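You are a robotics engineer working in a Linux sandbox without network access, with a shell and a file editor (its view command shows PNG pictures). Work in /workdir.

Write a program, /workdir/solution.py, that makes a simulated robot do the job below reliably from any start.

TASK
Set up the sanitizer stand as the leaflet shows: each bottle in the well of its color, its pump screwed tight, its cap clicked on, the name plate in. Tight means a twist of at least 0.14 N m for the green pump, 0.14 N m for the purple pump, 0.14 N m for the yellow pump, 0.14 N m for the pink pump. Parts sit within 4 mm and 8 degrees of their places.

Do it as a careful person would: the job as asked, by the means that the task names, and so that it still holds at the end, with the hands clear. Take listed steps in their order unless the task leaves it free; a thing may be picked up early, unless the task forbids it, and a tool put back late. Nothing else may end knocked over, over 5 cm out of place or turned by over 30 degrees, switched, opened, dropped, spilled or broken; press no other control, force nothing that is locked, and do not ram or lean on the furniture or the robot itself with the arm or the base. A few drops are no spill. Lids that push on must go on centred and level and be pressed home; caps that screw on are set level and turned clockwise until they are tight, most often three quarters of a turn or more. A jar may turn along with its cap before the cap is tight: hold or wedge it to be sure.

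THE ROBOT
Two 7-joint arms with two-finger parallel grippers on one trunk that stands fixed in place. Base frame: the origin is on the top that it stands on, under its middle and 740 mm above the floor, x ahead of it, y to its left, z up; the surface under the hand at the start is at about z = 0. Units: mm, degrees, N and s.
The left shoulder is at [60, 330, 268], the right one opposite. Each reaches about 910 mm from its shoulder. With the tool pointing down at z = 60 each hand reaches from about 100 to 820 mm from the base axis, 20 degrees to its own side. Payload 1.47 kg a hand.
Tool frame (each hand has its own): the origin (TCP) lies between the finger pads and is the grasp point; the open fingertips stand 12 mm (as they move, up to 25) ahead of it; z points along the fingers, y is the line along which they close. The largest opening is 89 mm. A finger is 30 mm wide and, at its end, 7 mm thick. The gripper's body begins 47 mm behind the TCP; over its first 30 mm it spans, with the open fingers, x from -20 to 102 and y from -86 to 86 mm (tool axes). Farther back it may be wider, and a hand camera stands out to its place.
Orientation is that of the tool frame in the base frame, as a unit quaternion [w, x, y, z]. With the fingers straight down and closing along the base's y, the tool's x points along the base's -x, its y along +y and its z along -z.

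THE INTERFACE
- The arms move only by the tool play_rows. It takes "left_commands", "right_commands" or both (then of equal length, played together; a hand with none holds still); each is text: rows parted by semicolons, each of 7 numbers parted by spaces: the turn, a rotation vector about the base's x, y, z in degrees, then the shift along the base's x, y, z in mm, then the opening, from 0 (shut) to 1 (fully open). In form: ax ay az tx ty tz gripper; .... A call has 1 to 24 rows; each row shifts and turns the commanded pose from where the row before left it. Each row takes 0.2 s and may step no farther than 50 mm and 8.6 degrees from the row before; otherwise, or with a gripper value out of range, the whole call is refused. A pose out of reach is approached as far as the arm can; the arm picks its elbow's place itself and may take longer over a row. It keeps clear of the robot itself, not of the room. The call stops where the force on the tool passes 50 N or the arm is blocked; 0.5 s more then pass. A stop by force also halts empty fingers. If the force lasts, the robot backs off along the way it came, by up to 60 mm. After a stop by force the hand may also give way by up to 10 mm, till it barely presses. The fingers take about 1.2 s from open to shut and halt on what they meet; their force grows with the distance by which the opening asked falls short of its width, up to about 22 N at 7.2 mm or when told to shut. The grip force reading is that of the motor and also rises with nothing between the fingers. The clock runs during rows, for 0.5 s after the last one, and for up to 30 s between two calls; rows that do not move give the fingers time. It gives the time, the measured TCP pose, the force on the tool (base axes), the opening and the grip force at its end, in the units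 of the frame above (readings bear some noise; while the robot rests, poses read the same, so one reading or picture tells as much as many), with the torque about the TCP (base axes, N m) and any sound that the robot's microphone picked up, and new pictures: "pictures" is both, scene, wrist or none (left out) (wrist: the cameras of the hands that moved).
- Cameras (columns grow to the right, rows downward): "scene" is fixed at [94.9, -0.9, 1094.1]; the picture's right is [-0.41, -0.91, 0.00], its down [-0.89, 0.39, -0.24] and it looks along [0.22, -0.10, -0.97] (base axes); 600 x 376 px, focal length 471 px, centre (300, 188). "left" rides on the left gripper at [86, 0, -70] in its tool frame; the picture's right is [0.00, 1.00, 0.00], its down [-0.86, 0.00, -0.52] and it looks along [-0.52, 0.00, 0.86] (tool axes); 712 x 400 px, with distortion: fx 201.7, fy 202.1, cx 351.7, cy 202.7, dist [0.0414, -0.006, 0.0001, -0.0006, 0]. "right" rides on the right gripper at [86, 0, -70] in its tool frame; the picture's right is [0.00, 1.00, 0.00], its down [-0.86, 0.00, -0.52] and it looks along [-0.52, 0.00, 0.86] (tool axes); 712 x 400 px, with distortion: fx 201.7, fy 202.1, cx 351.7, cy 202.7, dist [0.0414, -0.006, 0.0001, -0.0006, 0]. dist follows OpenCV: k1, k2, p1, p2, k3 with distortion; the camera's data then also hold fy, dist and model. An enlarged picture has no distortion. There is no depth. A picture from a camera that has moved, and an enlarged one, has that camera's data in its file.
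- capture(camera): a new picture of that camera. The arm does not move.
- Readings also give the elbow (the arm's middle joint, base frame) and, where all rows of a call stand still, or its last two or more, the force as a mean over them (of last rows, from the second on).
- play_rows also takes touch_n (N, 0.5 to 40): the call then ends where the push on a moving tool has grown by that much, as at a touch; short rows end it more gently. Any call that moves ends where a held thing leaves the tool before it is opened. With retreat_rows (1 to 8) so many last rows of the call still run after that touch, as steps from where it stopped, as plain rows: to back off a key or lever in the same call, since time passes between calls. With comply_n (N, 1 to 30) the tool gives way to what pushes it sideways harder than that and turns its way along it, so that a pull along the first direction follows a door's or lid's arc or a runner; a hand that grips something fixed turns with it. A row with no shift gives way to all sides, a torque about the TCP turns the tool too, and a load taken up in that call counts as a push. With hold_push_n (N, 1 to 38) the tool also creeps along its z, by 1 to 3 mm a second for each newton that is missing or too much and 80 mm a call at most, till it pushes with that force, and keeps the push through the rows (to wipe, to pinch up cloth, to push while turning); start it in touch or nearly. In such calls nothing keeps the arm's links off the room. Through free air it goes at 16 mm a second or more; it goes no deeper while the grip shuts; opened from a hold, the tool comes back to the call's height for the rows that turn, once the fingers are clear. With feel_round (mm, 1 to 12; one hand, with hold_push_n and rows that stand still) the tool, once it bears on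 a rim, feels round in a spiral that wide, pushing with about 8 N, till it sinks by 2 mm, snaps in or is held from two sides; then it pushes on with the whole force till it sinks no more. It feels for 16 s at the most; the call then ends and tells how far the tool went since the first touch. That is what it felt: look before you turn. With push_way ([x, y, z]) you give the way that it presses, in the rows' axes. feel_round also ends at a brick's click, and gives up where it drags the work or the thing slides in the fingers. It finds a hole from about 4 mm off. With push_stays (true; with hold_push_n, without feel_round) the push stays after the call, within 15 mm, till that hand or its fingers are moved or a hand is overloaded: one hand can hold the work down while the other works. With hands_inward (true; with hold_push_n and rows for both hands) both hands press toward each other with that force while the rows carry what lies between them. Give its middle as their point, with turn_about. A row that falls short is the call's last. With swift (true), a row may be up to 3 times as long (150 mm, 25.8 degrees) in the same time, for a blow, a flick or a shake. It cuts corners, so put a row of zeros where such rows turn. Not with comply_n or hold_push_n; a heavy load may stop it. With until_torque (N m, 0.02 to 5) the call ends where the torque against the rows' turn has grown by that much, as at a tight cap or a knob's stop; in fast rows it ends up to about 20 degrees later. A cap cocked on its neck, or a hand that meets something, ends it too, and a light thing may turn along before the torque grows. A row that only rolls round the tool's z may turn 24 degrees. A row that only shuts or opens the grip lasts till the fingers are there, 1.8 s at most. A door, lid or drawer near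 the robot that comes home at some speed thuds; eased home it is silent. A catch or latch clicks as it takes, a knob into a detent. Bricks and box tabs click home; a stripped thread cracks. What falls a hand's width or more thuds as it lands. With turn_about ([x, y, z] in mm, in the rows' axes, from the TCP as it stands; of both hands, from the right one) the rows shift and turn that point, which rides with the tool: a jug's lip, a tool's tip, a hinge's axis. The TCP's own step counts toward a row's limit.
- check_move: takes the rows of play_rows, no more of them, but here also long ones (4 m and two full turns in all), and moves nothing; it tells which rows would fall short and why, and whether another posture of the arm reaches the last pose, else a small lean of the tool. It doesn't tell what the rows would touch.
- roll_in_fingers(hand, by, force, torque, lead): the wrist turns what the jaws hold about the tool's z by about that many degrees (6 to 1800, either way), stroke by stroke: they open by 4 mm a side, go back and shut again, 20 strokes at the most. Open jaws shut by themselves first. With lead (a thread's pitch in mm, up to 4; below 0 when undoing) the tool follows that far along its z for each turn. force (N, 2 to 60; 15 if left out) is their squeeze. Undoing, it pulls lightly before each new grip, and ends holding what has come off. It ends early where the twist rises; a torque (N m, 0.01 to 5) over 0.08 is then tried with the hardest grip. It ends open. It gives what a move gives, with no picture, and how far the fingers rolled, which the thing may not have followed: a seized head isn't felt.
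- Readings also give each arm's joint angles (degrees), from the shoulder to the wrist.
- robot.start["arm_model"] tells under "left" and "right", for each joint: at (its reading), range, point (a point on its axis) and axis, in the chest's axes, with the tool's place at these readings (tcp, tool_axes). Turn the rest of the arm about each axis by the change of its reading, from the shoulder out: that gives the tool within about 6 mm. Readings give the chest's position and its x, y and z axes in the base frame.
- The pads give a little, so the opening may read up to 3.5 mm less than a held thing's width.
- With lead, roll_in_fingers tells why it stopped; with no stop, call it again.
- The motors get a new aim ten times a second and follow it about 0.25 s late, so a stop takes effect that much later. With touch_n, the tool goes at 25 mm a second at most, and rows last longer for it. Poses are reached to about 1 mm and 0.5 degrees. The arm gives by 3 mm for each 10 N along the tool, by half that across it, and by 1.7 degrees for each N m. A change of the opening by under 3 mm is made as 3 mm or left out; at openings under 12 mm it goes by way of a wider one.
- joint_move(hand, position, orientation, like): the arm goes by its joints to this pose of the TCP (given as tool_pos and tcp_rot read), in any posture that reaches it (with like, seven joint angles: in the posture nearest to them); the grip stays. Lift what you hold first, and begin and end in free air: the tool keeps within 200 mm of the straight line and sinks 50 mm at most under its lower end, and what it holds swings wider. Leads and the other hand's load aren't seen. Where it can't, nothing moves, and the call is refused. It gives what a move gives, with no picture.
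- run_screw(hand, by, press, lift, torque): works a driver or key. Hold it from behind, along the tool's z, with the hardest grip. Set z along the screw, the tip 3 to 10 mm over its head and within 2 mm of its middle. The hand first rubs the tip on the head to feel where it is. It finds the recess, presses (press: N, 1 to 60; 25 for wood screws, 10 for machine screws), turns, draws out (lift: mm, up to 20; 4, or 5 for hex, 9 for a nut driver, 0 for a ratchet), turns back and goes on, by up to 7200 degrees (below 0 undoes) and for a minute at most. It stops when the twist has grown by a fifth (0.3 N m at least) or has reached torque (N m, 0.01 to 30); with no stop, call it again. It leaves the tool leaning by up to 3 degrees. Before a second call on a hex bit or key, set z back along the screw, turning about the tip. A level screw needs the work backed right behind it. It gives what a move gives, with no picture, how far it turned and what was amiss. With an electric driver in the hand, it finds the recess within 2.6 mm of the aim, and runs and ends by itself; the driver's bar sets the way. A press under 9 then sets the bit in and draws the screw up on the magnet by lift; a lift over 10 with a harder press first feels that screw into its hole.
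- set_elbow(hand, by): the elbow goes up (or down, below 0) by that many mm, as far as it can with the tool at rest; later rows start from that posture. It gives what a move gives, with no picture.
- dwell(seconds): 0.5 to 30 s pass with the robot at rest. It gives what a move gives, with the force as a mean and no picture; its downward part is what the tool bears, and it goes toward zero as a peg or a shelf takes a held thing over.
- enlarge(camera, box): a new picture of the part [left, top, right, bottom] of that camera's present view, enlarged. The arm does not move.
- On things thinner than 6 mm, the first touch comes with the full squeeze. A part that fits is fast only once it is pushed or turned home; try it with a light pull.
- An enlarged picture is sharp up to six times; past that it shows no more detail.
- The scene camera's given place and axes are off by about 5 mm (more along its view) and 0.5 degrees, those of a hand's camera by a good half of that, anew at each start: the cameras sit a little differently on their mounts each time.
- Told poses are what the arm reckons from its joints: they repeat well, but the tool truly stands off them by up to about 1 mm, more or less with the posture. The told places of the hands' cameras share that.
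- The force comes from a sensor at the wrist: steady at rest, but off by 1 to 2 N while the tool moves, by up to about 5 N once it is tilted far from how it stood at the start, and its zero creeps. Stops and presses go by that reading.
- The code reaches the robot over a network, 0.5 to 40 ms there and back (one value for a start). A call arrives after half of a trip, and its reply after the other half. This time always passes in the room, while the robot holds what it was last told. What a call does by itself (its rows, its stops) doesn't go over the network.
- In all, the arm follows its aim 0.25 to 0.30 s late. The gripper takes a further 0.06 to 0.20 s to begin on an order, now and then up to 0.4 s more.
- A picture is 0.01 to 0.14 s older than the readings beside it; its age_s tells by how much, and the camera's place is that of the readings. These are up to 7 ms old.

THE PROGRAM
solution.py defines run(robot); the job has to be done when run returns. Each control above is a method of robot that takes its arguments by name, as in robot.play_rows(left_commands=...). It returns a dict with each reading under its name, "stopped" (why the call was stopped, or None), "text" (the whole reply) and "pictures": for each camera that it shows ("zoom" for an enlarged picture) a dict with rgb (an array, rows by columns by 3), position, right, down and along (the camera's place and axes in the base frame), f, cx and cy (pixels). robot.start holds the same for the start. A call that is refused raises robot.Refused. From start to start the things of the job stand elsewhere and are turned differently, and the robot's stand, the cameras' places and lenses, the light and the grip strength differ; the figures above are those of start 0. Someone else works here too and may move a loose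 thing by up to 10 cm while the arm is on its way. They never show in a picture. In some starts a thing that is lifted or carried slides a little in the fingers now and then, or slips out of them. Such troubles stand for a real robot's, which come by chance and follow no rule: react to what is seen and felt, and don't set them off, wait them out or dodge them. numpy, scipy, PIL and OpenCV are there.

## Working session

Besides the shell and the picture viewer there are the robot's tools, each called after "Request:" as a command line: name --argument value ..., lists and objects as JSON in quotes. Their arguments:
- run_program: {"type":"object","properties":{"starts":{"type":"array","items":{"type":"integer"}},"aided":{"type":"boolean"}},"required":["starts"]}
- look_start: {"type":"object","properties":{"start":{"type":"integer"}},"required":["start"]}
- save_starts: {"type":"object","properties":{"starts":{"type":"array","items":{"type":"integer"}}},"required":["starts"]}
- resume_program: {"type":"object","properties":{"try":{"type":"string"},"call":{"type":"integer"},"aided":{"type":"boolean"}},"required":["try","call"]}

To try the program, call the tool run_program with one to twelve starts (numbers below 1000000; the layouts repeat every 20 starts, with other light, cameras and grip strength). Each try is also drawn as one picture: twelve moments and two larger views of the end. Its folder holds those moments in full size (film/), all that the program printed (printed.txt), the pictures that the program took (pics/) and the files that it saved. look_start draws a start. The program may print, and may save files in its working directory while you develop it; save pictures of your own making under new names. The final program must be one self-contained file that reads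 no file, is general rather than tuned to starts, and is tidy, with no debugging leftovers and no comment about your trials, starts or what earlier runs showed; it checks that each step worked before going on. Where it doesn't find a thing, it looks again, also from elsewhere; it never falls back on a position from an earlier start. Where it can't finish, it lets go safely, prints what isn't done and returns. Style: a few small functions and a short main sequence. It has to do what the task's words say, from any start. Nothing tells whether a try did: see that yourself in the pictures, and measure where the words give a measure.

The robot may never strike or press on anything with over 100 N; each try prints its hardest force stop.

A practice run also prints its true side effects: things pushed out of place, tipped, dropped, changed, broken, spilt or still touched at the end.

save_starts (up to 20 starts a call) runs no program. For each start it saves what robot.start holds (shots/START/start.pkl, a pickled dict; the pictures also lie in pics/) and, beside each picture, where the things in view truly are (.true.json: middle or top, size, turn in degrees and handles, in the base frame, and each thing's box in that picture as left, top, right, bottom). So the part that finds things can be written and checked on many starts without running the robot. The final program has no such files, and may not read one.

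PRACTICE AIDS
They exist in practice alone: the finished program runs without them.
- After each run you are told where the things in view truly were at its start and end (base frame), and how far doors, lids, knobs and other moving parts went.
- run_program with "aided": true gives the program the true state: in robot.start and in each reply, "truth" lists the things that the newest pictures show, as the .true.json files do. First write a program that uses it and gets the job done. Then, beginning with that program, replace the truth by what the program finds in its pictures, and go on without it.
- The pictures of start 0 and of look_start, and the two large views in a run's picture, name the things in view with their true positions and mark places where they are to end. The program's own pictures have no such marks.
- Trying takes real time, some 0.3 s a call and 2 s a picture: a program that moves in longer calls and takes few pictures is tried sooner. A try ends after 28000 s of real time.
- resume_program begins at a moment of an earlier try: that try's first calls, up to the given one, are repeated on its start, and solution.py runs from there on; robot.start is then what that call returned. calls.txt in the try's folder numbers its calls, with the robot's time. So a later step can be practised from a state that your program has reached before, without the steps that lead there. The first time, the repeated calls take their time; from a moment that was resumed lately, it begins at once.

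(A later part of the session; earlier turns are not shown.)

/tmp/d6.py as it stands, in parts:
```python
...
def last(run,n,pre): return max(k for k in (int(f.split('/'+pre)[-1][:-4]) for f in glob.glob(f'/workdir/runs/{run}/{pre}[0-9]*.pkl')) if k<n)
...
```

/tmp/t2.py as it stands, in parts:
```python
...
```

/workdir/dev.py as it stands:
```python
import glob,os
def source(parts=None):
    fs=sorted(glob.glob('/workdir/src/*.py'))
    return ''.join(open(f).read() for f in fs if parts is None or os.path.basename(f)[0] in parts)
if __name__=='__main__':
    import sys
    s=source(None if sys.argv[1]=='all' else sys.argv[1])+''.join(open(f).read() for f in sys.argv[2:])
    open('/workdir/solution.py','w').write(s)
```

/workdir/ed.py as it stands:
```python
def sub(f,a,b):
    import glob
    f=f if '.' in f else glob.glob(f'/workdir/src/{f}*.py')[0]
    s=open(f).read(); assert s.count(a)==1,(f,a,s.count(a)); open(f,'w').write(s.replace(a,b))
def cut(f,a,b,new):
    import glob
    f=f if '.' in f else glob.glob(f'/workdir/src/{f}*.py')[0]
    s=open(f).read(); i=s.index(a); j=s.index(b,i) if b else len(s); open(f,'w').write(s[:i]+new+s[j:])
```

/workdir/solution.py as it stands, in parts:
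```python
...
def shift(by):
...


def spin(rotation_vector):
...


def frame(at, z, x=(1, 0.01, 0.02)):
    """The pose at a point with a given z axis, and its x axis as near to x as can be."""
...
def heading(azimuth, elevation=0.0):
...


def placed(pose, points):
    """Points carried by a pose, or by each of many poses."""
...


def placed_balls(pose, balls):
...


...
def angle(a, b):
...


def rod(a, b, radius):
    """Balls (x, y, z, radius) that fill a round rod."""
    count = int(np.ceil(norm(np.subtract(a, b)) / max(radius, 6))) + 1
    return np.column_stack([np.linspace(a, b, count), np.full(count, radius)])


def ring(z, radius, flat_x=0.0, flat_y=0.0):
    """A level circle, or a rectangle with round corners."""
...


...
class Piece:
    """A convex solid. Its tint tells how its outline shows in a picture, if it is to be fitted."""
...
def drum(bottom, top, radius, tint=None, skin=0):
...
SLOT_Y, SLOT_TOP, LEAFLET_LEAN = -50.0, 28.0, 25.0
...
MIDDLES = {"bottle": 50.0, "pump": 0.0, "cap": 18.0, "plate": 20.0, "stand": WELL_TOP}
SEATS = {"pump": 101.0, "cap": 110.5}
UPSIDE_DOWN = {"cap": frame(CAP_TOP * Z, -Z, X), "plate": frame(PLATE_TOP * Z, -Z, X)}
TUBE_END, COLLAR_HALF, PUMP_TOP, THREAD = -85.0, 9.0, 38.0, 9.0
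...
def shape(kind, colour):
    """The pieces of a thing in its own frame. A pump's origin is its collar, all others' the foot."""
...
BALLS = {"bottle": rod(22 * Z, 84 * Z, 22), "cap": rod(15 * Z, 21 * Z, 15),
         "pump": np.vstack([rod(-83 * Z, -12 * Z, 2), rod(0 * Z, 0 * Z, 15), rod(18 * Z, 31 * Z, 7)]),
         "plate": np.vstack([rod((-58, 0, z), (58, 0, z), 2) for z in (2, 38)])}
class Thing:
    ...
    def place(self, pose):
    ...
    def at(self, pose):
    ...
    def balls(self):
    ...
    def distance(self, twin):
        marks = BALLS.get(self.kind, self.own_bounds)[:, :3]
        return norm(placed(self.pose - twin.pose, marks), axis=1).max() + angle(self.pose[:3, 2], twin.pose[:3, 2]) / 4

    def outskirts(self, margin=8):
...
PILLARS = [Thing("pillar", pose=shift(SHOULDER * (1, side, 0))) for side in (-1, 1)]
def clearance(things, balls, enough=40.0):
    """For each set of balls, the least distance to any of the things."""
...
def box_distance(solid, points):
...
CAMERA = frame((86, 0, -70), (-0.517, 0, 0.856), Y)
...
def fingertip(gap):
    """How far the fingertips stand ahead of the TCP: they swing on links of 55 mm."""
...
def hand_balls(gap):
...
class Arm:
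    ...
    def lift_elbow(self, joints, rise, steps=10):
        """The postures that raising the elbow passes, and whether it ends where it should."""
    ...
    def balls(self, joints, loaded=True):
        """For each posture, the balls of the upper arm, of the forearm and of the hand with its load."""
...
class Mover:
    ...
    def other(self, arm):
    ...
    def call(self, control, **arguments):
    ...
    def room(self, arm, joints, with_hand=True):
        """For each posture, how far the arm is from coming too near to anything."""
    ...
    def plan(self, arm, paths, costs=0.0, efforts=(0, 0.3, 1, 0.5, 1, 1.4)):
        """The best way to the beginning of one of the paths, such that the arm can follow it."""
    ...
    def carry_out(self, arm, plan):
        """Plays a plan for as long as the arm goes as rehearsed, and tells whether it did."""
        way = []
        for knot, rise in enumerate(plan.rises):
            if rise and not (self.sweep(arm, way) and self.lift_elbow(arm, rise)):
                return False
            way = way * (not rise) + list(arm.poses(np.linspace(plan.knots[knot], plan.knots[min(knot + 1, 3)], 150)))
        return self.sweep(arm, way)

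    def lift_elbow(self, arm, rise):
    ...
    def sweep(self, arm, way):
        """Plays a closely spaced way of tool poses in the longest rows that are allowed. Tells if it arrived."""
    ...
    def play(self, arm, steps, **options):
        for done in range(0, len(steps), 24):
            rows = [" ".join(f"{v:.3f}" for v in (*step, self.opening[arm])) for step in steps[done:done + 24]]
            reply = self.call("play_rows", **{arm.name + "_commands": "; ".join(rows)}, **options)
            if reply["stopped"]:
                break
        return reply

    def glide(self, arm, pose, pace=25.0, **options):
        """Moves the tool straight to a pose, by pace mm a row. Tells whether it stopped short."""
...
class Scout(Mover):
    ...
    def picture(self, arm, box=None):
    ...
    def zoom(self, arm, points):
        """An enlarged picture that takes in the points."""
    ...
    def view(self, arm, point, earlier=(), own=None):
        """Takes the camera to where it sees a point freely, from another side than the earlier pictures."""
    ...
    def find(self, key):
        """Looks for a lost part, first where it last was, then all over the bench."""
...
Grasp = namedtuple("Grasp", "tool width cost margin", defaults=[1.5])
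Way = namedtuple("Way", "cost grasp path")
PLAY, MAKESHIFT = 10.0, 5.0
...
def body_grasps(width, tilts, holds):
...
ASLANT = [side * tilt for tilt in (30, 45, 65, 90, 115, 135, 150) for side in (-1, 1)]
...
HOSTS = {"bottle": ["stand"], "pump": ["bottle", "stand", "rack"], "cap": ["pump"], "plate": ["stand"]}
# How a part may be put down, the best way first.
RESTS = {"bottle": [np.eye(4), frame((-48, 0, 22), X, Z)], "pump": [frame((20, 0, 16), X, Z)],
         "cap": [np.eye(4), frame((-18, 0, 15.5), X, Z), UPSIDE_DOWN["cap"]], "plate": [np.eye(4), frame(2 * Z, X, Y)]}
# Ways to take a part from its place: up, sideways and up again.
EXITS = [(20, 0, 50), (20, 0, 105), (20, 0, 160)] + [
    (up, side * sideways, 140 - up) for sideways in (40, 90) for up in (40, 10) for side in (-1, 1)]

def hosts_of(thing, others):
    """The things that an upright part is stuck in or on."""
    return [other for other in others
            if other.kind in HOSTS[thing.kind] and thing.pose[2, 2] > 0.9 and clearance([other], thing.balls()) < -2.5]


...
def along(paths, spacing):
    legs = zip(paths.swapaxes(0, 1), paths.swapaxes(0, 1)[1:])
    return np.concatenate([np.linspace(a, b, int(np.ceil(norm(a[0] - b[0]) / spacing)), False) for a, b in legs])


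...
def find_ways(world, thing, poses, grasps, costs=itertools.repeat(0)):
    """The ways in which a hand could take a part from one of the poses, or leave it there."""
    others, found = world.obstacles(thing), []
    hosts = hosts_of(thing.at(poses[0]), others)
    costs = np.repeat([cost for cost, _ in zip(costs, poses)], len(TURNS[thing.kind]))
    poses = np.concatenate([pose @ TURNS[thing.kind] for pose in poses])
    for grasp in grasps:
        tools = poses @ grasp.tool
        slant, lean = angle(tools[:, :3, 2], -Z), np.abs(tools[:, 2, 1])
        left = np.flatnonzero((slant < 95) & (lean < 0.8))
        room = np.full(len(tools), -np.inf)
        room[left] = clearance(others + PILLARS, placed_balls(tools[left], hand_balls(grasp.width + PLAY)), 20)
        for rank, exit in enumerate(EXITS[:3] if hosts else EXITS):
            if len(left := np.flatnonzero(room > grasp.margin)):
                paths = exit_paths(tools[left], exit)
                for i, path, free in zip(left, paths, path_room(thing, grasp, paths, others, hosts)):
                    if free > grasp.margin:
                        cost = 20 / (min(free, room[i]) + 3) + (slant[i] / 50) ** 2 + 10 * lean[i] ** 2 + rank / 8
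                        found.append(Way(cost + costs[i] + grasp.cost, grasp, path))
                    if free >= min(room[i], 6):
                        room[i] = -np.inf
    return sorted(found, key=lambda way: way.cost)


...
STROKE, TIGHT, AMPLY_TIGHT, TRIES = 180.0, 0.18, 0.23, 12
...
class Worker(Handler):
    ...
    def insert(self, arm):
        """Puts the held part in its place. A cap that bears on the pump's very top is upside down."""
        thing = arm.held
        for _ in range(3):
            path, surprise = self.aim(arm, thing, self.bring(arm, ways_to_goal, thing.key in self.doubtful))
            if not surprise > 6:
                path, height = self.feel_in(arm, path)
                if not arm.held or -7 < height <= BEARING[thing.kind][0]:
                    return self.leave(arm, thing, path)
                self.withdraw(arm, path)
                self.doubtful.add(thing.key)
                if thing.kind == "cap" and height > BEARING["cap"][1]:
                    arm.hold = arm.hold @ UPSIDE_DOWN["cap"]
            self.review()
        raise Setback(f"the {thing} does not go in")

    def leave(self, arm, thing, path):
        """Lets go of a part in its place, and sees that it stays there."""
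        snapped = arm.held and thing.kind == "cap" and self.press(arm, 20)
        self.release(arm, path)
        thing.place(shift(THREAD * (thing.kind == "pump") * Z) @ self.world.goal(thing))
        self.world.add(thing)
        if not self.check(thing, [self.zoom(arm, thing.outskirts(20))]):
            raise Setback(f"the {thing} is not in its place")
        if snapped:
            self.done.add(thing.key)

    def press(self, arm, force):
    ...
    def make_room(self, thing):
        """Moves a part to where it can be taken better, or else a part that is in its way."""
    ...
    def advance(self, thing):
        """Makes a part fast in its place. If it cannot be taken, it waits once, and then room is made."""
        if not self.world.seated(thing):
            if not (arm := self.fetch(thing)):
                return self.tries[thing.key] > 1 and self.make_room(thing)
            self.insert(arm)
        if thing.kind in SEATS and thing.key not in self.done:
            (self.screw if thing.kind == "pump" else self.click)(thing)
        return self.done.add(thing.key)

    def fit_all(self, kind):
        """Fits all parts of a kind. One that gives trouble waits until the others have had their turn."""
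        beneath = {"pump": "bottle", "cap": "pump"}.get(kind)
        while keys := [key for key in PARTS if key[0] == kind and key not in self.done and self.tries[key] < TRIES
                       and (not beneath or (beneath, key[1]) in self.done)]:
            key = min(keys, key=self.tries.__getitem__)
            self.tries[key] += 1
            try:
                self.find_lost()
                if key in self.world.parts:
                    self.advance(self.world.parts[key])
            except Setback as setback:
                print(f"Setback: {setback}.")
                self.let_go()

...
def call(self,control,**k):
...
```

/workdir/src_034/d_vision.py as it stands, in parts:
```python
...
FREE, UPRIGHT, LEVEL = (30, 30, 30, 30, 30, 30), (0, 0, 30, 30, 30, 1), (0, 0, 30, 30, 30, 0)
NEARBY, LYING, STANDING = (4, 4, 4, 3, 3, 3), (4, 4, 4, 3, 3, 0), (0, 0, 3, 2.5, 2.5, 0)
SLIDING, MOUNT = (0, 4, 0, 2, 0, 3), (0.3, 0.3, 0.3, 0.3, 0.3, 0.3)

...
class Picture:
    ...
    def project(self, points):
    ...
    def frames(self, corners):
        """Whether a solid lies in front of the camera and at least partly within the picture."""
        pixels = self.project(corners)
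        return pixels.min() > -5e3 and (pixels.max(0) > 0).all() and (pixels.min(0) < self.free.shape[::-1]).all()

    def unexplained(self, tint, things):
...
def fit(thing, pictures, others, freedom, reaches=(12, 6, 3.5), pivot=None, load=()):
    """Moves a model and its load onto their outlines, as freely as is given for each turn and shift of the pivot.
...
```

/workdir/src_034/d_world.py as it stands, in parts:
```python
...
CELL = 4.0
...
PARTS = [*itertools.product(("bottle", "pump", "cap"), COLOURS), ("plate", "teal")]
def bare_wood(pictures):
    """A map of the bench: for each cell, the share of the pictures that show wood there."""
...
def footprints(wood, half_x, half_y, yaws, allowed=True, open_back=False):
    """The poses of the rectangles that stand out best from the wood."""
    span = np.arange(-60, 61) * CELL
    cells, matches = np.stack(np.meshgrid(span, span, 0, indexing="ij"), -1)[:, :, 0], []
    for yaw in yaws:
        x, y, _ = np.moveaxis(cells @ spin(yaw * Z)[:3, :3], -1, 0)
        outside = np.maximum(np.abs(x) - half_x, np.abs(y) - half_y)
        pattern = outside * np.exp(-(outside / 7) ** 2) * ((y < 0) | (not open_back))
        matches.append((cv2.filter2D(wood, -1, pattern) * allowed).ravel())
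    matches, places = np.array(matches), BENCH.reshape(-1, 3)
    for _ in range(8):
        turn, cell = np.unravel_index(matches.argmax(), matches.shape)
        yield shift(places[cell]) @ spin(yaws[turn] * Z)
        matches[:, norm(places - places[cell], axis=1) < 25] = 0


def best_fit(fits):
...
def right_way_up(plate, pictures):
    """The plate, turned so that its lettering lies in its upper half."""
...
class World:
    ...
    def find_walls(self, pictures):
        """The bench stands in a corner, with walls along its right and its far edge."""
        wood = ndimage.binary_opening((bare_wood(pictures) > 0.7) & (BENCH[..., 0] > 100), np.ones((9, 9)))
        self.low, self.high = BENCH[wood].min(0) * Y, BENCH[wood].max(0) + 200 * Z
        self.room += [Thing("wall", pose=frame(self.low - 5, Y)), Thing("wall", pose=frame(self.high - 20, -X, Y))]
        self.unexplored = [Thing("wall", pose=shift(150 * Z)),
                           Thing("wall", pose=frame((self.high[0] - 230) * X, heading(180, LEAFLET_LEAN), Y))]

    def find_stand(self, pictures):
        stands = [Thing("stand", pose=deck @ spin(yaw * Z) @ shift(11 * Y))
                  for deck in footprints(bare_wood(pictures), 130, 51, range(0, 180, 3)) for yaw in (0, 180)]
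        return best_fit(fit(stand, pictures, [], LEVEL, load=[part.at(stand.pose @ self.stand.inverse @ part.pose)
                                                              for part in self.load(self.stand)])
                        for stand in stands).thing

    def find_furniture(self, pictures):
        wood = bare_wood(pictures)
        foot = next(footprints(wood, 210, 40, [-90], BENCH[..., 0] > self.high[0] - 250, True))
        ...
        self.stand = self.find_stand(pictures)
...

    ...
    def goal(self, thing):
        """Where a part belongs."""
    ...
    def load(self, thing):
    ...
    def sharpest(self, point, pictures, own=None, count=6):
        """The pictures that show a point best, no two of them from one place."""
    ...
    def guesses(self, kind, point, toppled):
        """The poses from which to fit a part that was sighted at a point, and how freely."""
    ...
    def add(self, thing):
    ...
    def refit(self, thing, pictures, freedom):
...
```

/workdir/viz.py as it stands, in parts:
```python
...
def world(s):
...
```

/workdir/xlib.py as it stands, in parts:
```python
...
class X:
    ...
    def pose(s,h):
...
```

```bash
cd /workdir && python3 - <<'E'
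from ed import sub, cut
sub('i','arm.pose[2, 3] < path[3, 2, 3] - 5','arm.pose[2, 3] < path[3, 2, 3] - 3.5')
sub('i','return "heard" in self.play','return "snap" in self.play')
E
python3 dev.py all; awk 'length>110' solution.py | wc -l; awk 'length>120' solution.py | wc -l; awk 'length>100' solution.py | wc -l; awk 'length>112{print FILENAME":"FNR": "$0}' src/*.py | cut -c5-; python3 -m pyflakes solution.py 2>&1 | head; grep -h "heard" runs/034_start1020/all.txt | cut -c1-400 | head -2
```

```text
41
5
128
b_shapes.py:19:         body = [ring(0, 2, 17, 17), ring(2, 4.5, 17, 17), ring(79.7, 4.5, 17, 17), ring(88, 11, 7, 7), ring(91, 12)]
b_shapes.py:87:         return norm(placed(self.pose - twin.pose, marks), axis=1).max() + angle(self.pose[:3, 2], twin.pose[:3, 2]) / 4
d_vision.py:42:         self.lens = np.array([[data["f"], 0, data["cx"]], [0, data.get("fy", data["f"]), data["cy"]], [0, 0, 1]])
d_vision.py:73:         return np.where(seen[..., 2:] > 5, seen[..., :2] / np.maximum(seen[..., 2:], 5), -1e4).astype(np.float32)
d_vision.py:85:         return pixels.min() > -5e3 and (pixels.max(0) > 0).all() and (pixels.min(0) < self.free.shape[::-1]).all()
d_vision.py:185:     """Moves a model and its load onto their outlines, as freely as is given for each turn and shift of the pivot.
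d_world.py:4: BENCH = np.stack(np.meshgrid(np.arange(0, 900, CELL), np.arange(-1100, 1100, CELL), 0, indexing="ij"), -1)[:, :, 0]
d_world.py:62:         self.room += [Thing("wall", pose=frame(self.low - 5, Y)), Thing("wall", pose=frame(self.high - 20, -X, Y))]
d_world.py:69:         return best_fit(fit(stand, pictures, [], LEVEL, load=[part.at(stand.pose @ self.stand.inverse @ part.pose)
d_world.py:87:         return 4.0 * any(box_distance(tray, placed(inv(tray.pose), point * (X + Y) + Z))[0] < 0 for tray in self.trays)
d_world.py:156:             guesses += [(frame(point, axis, np.cross(axis, Z)) @ shift(-MIDDLES[kind] * Z), FREE) for axis in axes]
d_world.py:180:                     self.add(right_way_up(thing, pictures) if colour == "teal" and thing.key in self.lost else thing)
d_world.py:191:         """A thing's pose in the pictures and how far it has moved: inf if it is gone, nan if they do not tell."""
e_motion.py:69:         shares = np.abs([[0], [0], [1], [1]] - np.sqrt(bold) * self.rng.uniform(0, [[0], [0.5], [0.5], [0]], (count, 4, 1)))
e_motion.py:175:             way = way * (not rise) + list(arm.poses(np.linspace(plan.knots[knot], plan.knots[min(knot + 1, 3)], 150)))
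e_motion.py:184:         """Plays a closely spaced way of tool poses in the longest rows that are allowed. Tells if it arrived."""
f_look.py:4: VIEWS = np.array([frame(0 * Z, -Z, heading(yaw)) @ spin(-tilt * Y) @ shift(-CAMERA[:3, 3] - 270 * heading(180, 68))
f_look.py:30:         return sorted((arm for arm in self.arms if not arm.held), key=lambda arm: -arm.side * point[1] + 100 * arm.parked)
f_look.py:80:             world.refit(thing, world.sharpest(thing.middle, pictures, thing), FREE if thing.kind == "pump" else UPRIGHT)
f_look.py:99:         spots = [np.array([x, y, 20]) for x in (200, 420) for y in np.linspace(world.low[1] + 170, world.high[1] - 50, 5)]
g_grasp.py:10:     return Grasp(frame(point, -Z, heading(yaw)) @ spin(tilt * Y) @ shift((depth - fingertip(width)) * Z), width, cost)
g_grasp.py:26:     "pump": body_grasps(32, range(-150, 151, 15), [(0, 9, 0), (0, 5, 1.5)]) + body_grasps(16, ASLANT, [(39, 6, MAKESHIFT)])
g_grasp.py:40:          "cap": [np.eye(4), frame((-18, 0, 15.5), X, Z), UPSIDE_DOWN["cap"]], "plate": [np.eye(4), frame(2 * Z, X, Y)]}
g_grasp.py:49:             if other.kind in HOSTS[thing.kind] and thing.pose[2, 2] > 0.9 and clearance([other], thing.balls()) < -2.5]
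g_grasp.py:63:     return np.concatenate([np.linspace(a, b, int(np.ceil(norm(a[0] - b[0]) / spacing)), False) for a, b in legs])
g_grasp.py:77:     return np.where(in_the_open & (beside > grasp.margin - 1), np.minimum(room.min(0), 3 * load_room + 3), -np.inf)
g_grasp.py:97:                         cost = 20 / (min(free, room[i]) + 3) + (slant[i] / 50) ** 2 + 10 * lean[i] ** 2 + rank / 8
g_grasp.py:123:     poses = [world.goal(thing) @ shift((6 + THREAD * (thing.kind == "pump")) * Z) @ spin(lean * X) @ shift(-6 * Z) for lean in leans]
g_grasp.py:130:     return find_ways(world, thing, [frame((380, world.stand.middle[1] + 230 * side, 180), Z - side * Y, X)], grasps)
h_work.py:25:                     later[grasp] = min(plan.cost + 3 * self.failures[thing.key, grasp], later.get(grasp, np.inf))
h_work.py:91:             found = best_fit(fit(thing.at(pose), pictures, others, 4 * np.array(SLIDING), (10, 6, 4, 3.5), pivot)
h_work.py:102:                 ways, hold = find(self.world, arm.held, [Grasp(inv(arm.hold), arm.width, 0, -1.5)])[:200], arm.hold
h_work.py:110:         if not any(self.glide(arm, pose, touch_n=force) for pose in path[:3] if pose[2, 3] < arm.pose[2, 3] + 6):
i_job.py:7: HOPS = [1.3 * heading(a) for a in (0, 180, 60, 240, 120, 300)] + [2.6 * heading(a) for a in range(15, 1080, 108)]
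i_job.py:37:         pictures = [self.picture(arm), self.zoom(arm, thing.at(shift(-30 * Z) @ world.goal(thing)).outskirts(45))]
i_job.py:177:         while keys := [key for key in PARTS if key[0] == kind and key not in self.done and self.tries[key] < TRIES
python3.13: No module named pyflakes
469 r play 20 [327.5  29.8 162.8] gap 30.4 F [-0.6 -0.2  2.1] T [-0.02, -0.05, 0.0] heard: snap | stopped in row 14 (right hand): the force on the tool changed by as much as was asked; the commanded pose now lies on the row's line, as far along as the tool got
493 r play 20 [330.5 -35.3 162.4] gap 30.4 F [-1.  -0.3  1. ] T [0.02, -0.18, -0.01] heard: snap | stopped in row 14 (right hand): the force on the tool changed by as much as was asked; the commanded pose now lies on the row's line, as far along as the tool got
```

```bash
cd /workdir && python3 - <<'E'
from ed import sub, cut
V='/workdir/src/d_vision.py'; W='/workdir/src/d_world.py'
sub('b','''        body = [ring(0, 2, 17, 17), ring(2, 4.5, 17, 17), ring(79.7, 4.5, 17, 17), ring(88, 11, 7, 7), ring(91, 12)]
        return [Piece(body, colour), drum(''','''        body = [ring(0, 2, 17, 17), ring(2, 4.5, 17, 17), ring(79.7, 4.5, 17, 17)]
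        shoulder = [ring(88, 11, 7, 7), ring(91, 12)]
        return [Piece(body + shoulder, colour), drum(''')
sub('b','''        marks = BALLS.get(self.kind, self.own_bounds)[:, :3]
        return norm(placed(self.pose - twin.pose, marks), axis=1).max() + angle(self.pose[:3, 2], twin.pose[:3, 2]) / 4
''','''        """How far the same thing in another pose stands off this one."""
        marks = BALLS.get(self.kind, self.own_bounds)[:, :3]
        tilt = angle(self.pose[:3, 2], twin.pose[:3, 2])
        return norm(placed(self.pose - twin.pose, marks), axis=1).max() + tilt / 4
''')
sub(V,'''        self.lens = np.array([[data["f"], 0, data["cx"]], [0, data.get("fy", data["f"]), data["cy"]], [0, 0, 1]])
''','''        fx, fy = data["f"], data.get("fy", data["f"])
        self.lens = np.array([[fx, 0, data["cx"]], [0, fy, data["cy"]], [0, 0, 1]])
''')
sub(V,'''        return np.where(seen[..., 2:] > 5, seen[..., :2] / np.maximum(seen[..., 2:], 5), -1e4).astype(np.float32)
''','''        depth = seen[..., 2:]
        return np.where(depth > 5, seen[..., :2] / np.maximum(depth, 5), -1e4).astype(np.float32)
''')
sub(V,'''        pixels = self.project(corners)
        return pixels.min() > -5e3 and (pixels.max(0) > 0).all() and (pixels.min(0) < self.free.shape[::-1]).all()
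''','''        pixels, size = self.project(corners), self.free.shape[::-1]
        return pixels.min() > -5e3 and (pixels.max(0) > 0).all() and (pixels.min(0) < size).all()
''')
sub(V,'''    """Moves a model and its load onto their outlines, as freely as is given for each turn and shift of the pivot.
    Returns it, the share of its outline that is borne out, and how many points of that were in view."""
''','''    """Moves a model and its load onto their outlines, as freely as is given for each turn and shift
    of the pivot. Returns it, the share of its outline that is borne out, and how many points showed."""
''')
sub('a','''def rod(a, b, radius):''','''def grid(xs, ys):
    """A level grid of points."""
    return np.stack(np.meshgrid(xs, ys, 0, indexing="ij"), -1)[:, :, 0]


def rod(a, b, radius):''')
sub(W,'''np.stack(np.meshgrid(np.arange(0, 900, CELL), np.arange(-1100, 1100, CELL), 0, indexing="ij"), -1)[:, :, 0]''','''grid(np.arange(0, 900, CELL), np.arange(-1100, 1100, CELL))''')
sub(W,'''np.stack(np.meshgrid(span, span, 0, indexing="ij"), -1)[:, :, 0], []''','''grid(span, span), []''')
sub(W,'''Y)), Thing("wall", pose=frame(self.high - 20, -X, Y))]''','''Y)),
                      Thing("wall", pose=frame(self.high - 20, -X, Y))]''')
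sub(W,'''        self.unexplored = [Thing("wall", pose=shift(150 * Z)),
                           Thing("wall", pose=frame((self.high[0] - 230) * X, heading(180, LEAFLET_LEAN), Y))]
''','''        before_leaflet = frame((self.high[0] - 230) * X, heading(180, LEAFLET_LEAN), Y)
        self.unexplored = [Thing("wall", pose=shift(150 * Z)), Thing("wall", pose=before_leaflet)]
''')
cut(W,'''        stands = [Thing("stand"''','''    def find_furniture''','''        load, fits = self.load(self.stand), []
        decks = footprints(bare_wood(pictures), 130, 51, range(0, 180, 3))
        for deck, yaw in itertools.product(decks, (0, 180)):
            stand = Thing("stand", pose=deck @ spin(yaw * Z) @ shift(11 * Y))
            carried = [part.at(stand.pose @ self.stand.inverse @ part.pose) for part in load]
            fits.append(fit(stand, pictures, [], LEVEL, load=carried))
        return best_fit(fits).thing

''')
sub(W,'''        return 4.0 * any(box_distance(tray, placed(inv(tray.pose), point * (X + Y) + Z))[0] < 0 for tray in self.trays)
''','''        below = point * (X + Y) + Z
        return 4.0 * any(box_distance(tray, placed(tray.inverse, below))[0] < 0 for tray in self.trays)
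''')
sub(W,'''            guesses += [(frame(point, axis, np.cross(axis, Z)) @ shift(-MIDDLES[kind] * Z), FREE) for axis in axes]
''','''            for axis in axes:
                guesses.append((frame(point, axis, np.cross(axis, Z)) @ shift(-MIDDLES[kind] * Z), FREE))
''')
sub(W,'''                    self.add(right_way_up(thing, pictures) if colour == "teal" and thing.key in self.lost else thing)
''','''                    fallen_plate = thing.kind == "plate" and thing.key in self.lost
                    self.add(right_way_up(thing, pictures) if fallen_plate else thing)
''')
sub(W,'''        """A thing's pose in the pictures and how far it has moved: inf if it is gone, nan if they do not tell."""''','''        """A thing's pose in the pictures, and how far it has moved: inf if it is gone, nan if
        they do not tell."""''')
sub('e','''        shares = np.abs([[0], [0], [1], [1]] - np.sqrt(bold) * self.rng.uniform(0, [[0], [0.5], [0.5], [0]], (count, 4, 1)))
        knots = here + way[:, None] * shares
''','''        inward = np.sqrt(bold) * self.rng.uniform(0, [[0], [0.5], [0.5], [0]], (count, 4, 1))
        knots = here + way[:, None] * np.abs([[0], [0], [1], [1]] - inward)
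''')
sub('e','''            if rise and not (self.sweep(arm, way) and self.lift_elbow(arm, rise)):
                return False
            way = way * (not rise) + list(arm.poses(np.linspace(plan.knots[knot], plan.knots[min(knot + 1, 3)], 150)))
''','''            if rise:
                if not (self.sweep(arm, way) and self.lift_elbow(arm, rise)):
                    return False
                way = []
            way += list(arm.poses(np.linspace(plan.knots[knot], plan.knots[min(knot + 1, 3)], 150)))
''')
sub('e','''"""Plays a closely spaced way of tool poses in the longest rows that are allowed. Tells if it arrived."""''','''"""Plays closely spaced tool poses in the longest rows allowed. Tells whether it arrived."""''')
sub('f','''VIEWS = np.array([frame(0 * Z, -Z, heading(yaw)) @ spin(-tilt * Y) @ shift(-CAMERA[:3, 3] - 270 * heading(180, 68))
''','''FOCUS = CAMERA[:3, 3] + 270 * heading(180, 68)
VIEWS = np.array([frame(0 * Z, -Z, heading(yaw)) @ spin(-tilt * Y) @ shift(-FOCUS)
''')
sub('f','''        return sorted((arm for arm in self.arms if not arm.held), key=lambda arm: -arm.side * point[1] + 100 * arm.parked)
''','''        free = [arm for arm in self.arms if not arm.held]
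        return sorted(free, key=lambda arm: -arm.side * point[1] + 100 * arm.parked)
''')
sub('f','''            world.refit(thing, world.sharpest(thing.middle, pictures, thing), FREE if thing.kind == "pump" else UPRIGHT)
''','''            freedom = FREE if thing.kind == "pump" else UPRIGHT
            world.refit(thing, world.sharpest(thing.middle, pictures, thing), freedom)
''')
sub('f','''        spots = [np.array([x, y, 20]) for x in (200, 420) for y in np.linspace(world.low[1] + 170, world.high[1] - 50, 5)]
        spots.sort(key=lambda spot: norm(spot - last.middle))
''','''        spots = grid((200, 420), np.linspace(world.low[1] + 170, world.high[1] - 50, 5)) + 20 * Z
        spots = sorted(spots.reshape(-1, 3), key=lambda spot: norm(spot - last.middle))
''')
sub('g','''    return Grasp(frame(point, -Z, heading(yaw)) @ spin(tilt * Y) @ shift((depth - fingertip(width)) * Z), width, cost)
''','''    tool = frame(point, -Z, heading(yaw)) @ spin(tilt * Y) @ shift((depth - fingertip(width)) * Z)
    return Grasp(tool, width, cost)
''')
sub('g''',''' + body_grasps(16, ASLANT, [(39, 6, MAKESHIFT)])
''','''
            + body_grasps(16, ASLANT, [(39, 6, MAKESHIFT)])
''')
sub('g','''RESTS = {"bottle": [np.eye(4), frame((-48, 0, 22), X, Z)], "pump": [frame((20, 0, 16), X, Z)],
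         "cap": [np.eye(4), frame((-18, 0, 15.5), X, Z), UPSIDE_DOWN["cap"]], "plate": [np.eye(4), frame(2 * Z, X, Y)]}
''','''RESTS = {"bottle": [np.eye(4), frame((-48, 0, 22), X, Z)],
         "pump": [frame((20, 0, 16), X, Z)],
         "cap": [np.eye(4), frame((-18, 0, 15.5), X, Z), UPSIDE_DOWN["cap"]],
         "plate": [np.eye(4), frame(2 * Z, X, Y)]}
''')
sub('g','''    return [other for other in others
            if other.kind in HOSTS[thing.kind] and thing.pose[2, 2] > 0.9 and clearance([other], thing.balls()) < -2.5]
''','''    kinds = HOSTS[thing.kind] if thing.pose[2, 2] > 0.9 else []
    return [other for other in others if other.kind in kinds and clearance([other], thing.balls()) < -2.5]
''')
sub('g','''    legs = zip(paths.swapaxes(0, 1), paths.swapaxes(0, 1)[1:])
    return np.concatenate([np.linspace(a, b, int(np.ceil(norm(a[0] - b[0]) / spacing)), False) for a, b in legs])
''','''    """The poses of all paths, step by step."""
    return np.concatenate([np.linspace(a, b, int(np.ceil(norm(a[0] - b[0]) / spacing)), False)
                           for a, b in itertools.pairwise(paths.swapaxes(0, 1))])
''')
sub('g','''    return np.where(in_the_open & (beside > grasp.margin - 1), np.minimum(room.min(0), 3 * load_room + 3), -np.inf)
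''','''    usable = in_the_open & (beside > grasp.margin - 1)
    return np.where(usable, np.minimum(room.min(0), 3 * load_room + 3), -np.inf)
''')
sub('g','''                        cost = 20 / (min(free, room[i]) + 3) + (slant[i] / 50) ** 2 + 10 * lean[i] ** 2 + rank / 8
                        found.append(Way(cost + costs[i] + grasp.cost, grasp, path))
''','''                        cost = awkwardness[i] + 20 / (min(free, room[i]) + 3) + rank / 8
                        found.append(Way(cost, grasp, path))
''')
sub('g','''        left = np.flatnonzero((slant < 95) & (lean < 0.8))
''','''        awkwardness = costs + grasp.cost + (slant / 50) ** 2 + 10 * lean ** 2
        left = np.flatnonzero((slant < 95) & (lean < 0.8))
''')
sub('g','''    poses = [world.goal(thing) @ shift((6 + THREAD * (thing.kind == "pump")) * Z) @ spin(lean * X) @ shift(-6 * Z) for lean in leans]
''','''    goal = world.goal(thing) @ shift(THREAD * (thing.kind == "pump") * Z)
    poses = [goal @ shift(6 * Z) @ spin(lean * X) @ shift(-6 * Z) for lean in leans]
''')
sub('g','''    return find_ways(world, thing, [frame((380, world.stand.middle[1] + 230 * side, 180), Z - side * Y, X)], grasps)
''','''    offered = frame((380, world.stand.middle[1] + 230 * side, 180), Z - side * Y, X)
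    return find_ways(world, thing, [offered], grasps)
''')
sub('h','''                    later[grasp] = min(plan.cost + 3 * self.failures[thing.key, grasp], later.get(grasp, np.inf))
''','''                    cost = plan.cost + 3 * self.failures[thing.key, grasp]
                    later[grasp] = min(cost, later.get(grasp, np.inf))
''')
sub('h','''            found = best_fit(fit(thing.at(pose), pictures, others, 4 * np.array(SLIDING), (10, 6, 4, 3.5), pivot)
''','''            found = best_fit(fit(thing.at(pose), pictures, others, SLIPPING, (10, 6, 4, 3.5), pivot)
''')
sub(V,'''SLIDING, MOUNT = (0, 4, 0, 2, 0, 3), (0.3, 0.3, 0.3, 0.3, 0.3, 0.3)''','''SLIDING, SLIPPING, MOUNT = (0, 4, 0, 2, 0, 3), (0, 16, 0, 8, 0, 12), (0.3, 0.3, 0.3, 0.3, 0.3, 0.3)''')
sub('h','''                ways, hold = find(self.world, arm.held, [Grasp(inv(arm.hold), arm.width, 0, -1.5)])[:200], arm.hold
''','''                hold = arm.hold
                ways = find(self.world, arm.held, [Grasp(inv(hold), arm.width, 0, -1.5)])[:200]
''')
sub('h','''        if not any(self.glide(arm, pose, touch_n=force) for pose in path[:3] if pose[2, 3] < arm.pose[2, 3] + 6):
''','''        ahead = (pose for pose in path[:3] if pose[2, 3] < arm.pose[2, 3] + 6)
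        if not any(self.glide(arm, pose, touch_n=force) for pose in ahead):
''')
sub('i','''HOPS = [1.3 * heading(a) for a in (0, 180, 60, 240, 120, 300)] + [2.6 * heading(a) for a in range(15, 1080, 108)]
''','''HOPS = ([1.3 * heading(azimuth) for azimuth in (0, 180, 60, 240, 120, 300)]
        + [2.6 * heading(azimuth) for azimuth in range(15, 1080, 108)])
''')
sub('i','''        pictures = [self.picture(arm), self.zoom(arm, thing.at(shift(-30 * Z) @ world.goal(thing)).outskirts(45))]
''','''        place = thing.at(shift(-30 * Z) @ world.goal(thing))
        pictures = [self.picture(arm), self.zoom(arm, place.outskirts(45))]
''')
sub('i','''        while keys := [key for key in PARTS if key[0] == kind and key not in self.done and self.tries[key] < TRIES
                       and (not beneath or (beneath, key[1]) in self.done)]:
''','''        while keys := self.due(kind):
''')
sub('i','''    def fit_all(self, kind):
        """Fits all parts of a kind. One that gives trouble waits until the others have had their turn."""
        beneath = {"pump": "bottle", "cap": "pump"}.get(kind)
''','''    def due(self, kind):
        """The parts of a kind that are still to be tried, and whose places are ready."""
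        keys = [key for key in PARTS if key[0] == kind and key not in self.done and self.tries[key] < TRIES]
        return [key for key in keys if kind not in SEATS or (HOSTS[kind][0], key[1]) in self.done]

    def fit_all(self, kind):
        """Fits all parts of a kind. One that gives trouble waits until the others have had their turn."""
''')
sub('i','''                return self.tries[thing.key] > 1 and self.make_room(thing)
''','''                if self.tries[thing.key] > 1:
                    self.make_room(thing)
                return
''')
sub('i','''        return self.done.add(thing.key)
''','''        self.done.add(thing.key)
''')
E
python3 dev.py all; awk 'length>110{print FILENAME":"FNR": "$0}' src/*.py | cut -c5-; wc solution.py
```

```text
d_vision.py:110:         share, side = np.modf(np.interp((np.arange(count) + 0.5) / count * marks[-1], marks, range(len(marks))))
d_world.py:178:             while kinds := [kind for kind, tint in wanted if tint == colour and (kind, tint) not in self.parts]:
e_motion.py:91:             for point in np.linspace(knots[:, knot], knots[:, min(knot + 1, 3)], steps + 1 if knot < 3 else 1):
e_motion.py:199:             rows = [" ".join(f"{v:.3f}" for v in (*step, self.opening[arm])) for step in steps[done:done + 24]]
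g_grasp.py:98:         room[left] = clearance(others + PILLARS, placed_balls(tools[left], hand_balls(grasp.width + PLAY)), 20)
 1721 10761 87684 solution.py
```

```bash
cd /workdir && python3 - <<'E'
from ed import sub, cut
V='/workdir/src/d_vision.py'; W='/workdir/src/d_world.py'
sub(V,'''        share, side = np.modf(np.interp((np.arange(count) + 0.5) / count * marks[-1], marks, range(len(marks))))
''','''        lengths = (np.arange(count) + 0.5) / count * marks[-1]
        share, side = np.modf(np.interp(lengths, marks, range(len(marks))))
''')
sub(W,'''            while kinds := [kind for kind, tint in wanted if tint == colour and (kind, tint) not in self.parts]:''','''            while kinds := [key[0] for key in wanted if key[1] == colour and key not in self.parts]:''')
sub('e','''            for point in np.linspace(knots[:, knot], knots[:, min(knot + 1, 3)], steps + 1 if knot < 3 else 1):
''','''            leg = np.linspace(knots[:, knot], knots[:, knot + 1], steps + 1) if knot < 3 else [knots[:, 3]]
            for point in leg:
''')
sub('e','''        for done in range(0, len(steps), 24):
            rows = [" ".join(f"{v:.3f}" for v in (*step, self.opening[arm])) for step in steps[done:done + 24]]
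            reply = self.call("play_rows", **{arm.name + "_commands": "; ".join(rows)}, **options)
''','''        rows = [" ".join(f"{value:.3f}" for value in (*step, self.opening[arm])) for step in steps]
        for done in range(0, len(rows), 24):
            commands = {arm.name + "_commands": "; ".join(rows[done:done + 24])}
            reply = self.call("play_rows", **commands, **options)
''')
sub('g','''        room = np.full(len(tools), -np.inf)
        room[left] = clearance(others + PILLARS, placed_balls(tools[left], hand_balls(grasp.width + PLAY)), 20)
''','''        room, hand = np.full(len(tools), -np.inf), hand_balls(grasp.width + PLAY)
        room[left] = clearance(others + PILLARS, placed_balls(tools[left], hand), 20)
''')
E
./DRY 1 "0" "12"; OMP_NUM_THREADS=1 python3 /tmp/t2.py 034_start1020; python3 dev.py all; awk 'length>110' solution.py | wc -l
```

```text
0 PgrR10* > PpuR13* > | sim 409 cpu 80
12 PpiR18* > PteL-1 > | sim 414 cpu 103

034_start1020 13 min count 162 max clear 1.8
0
```

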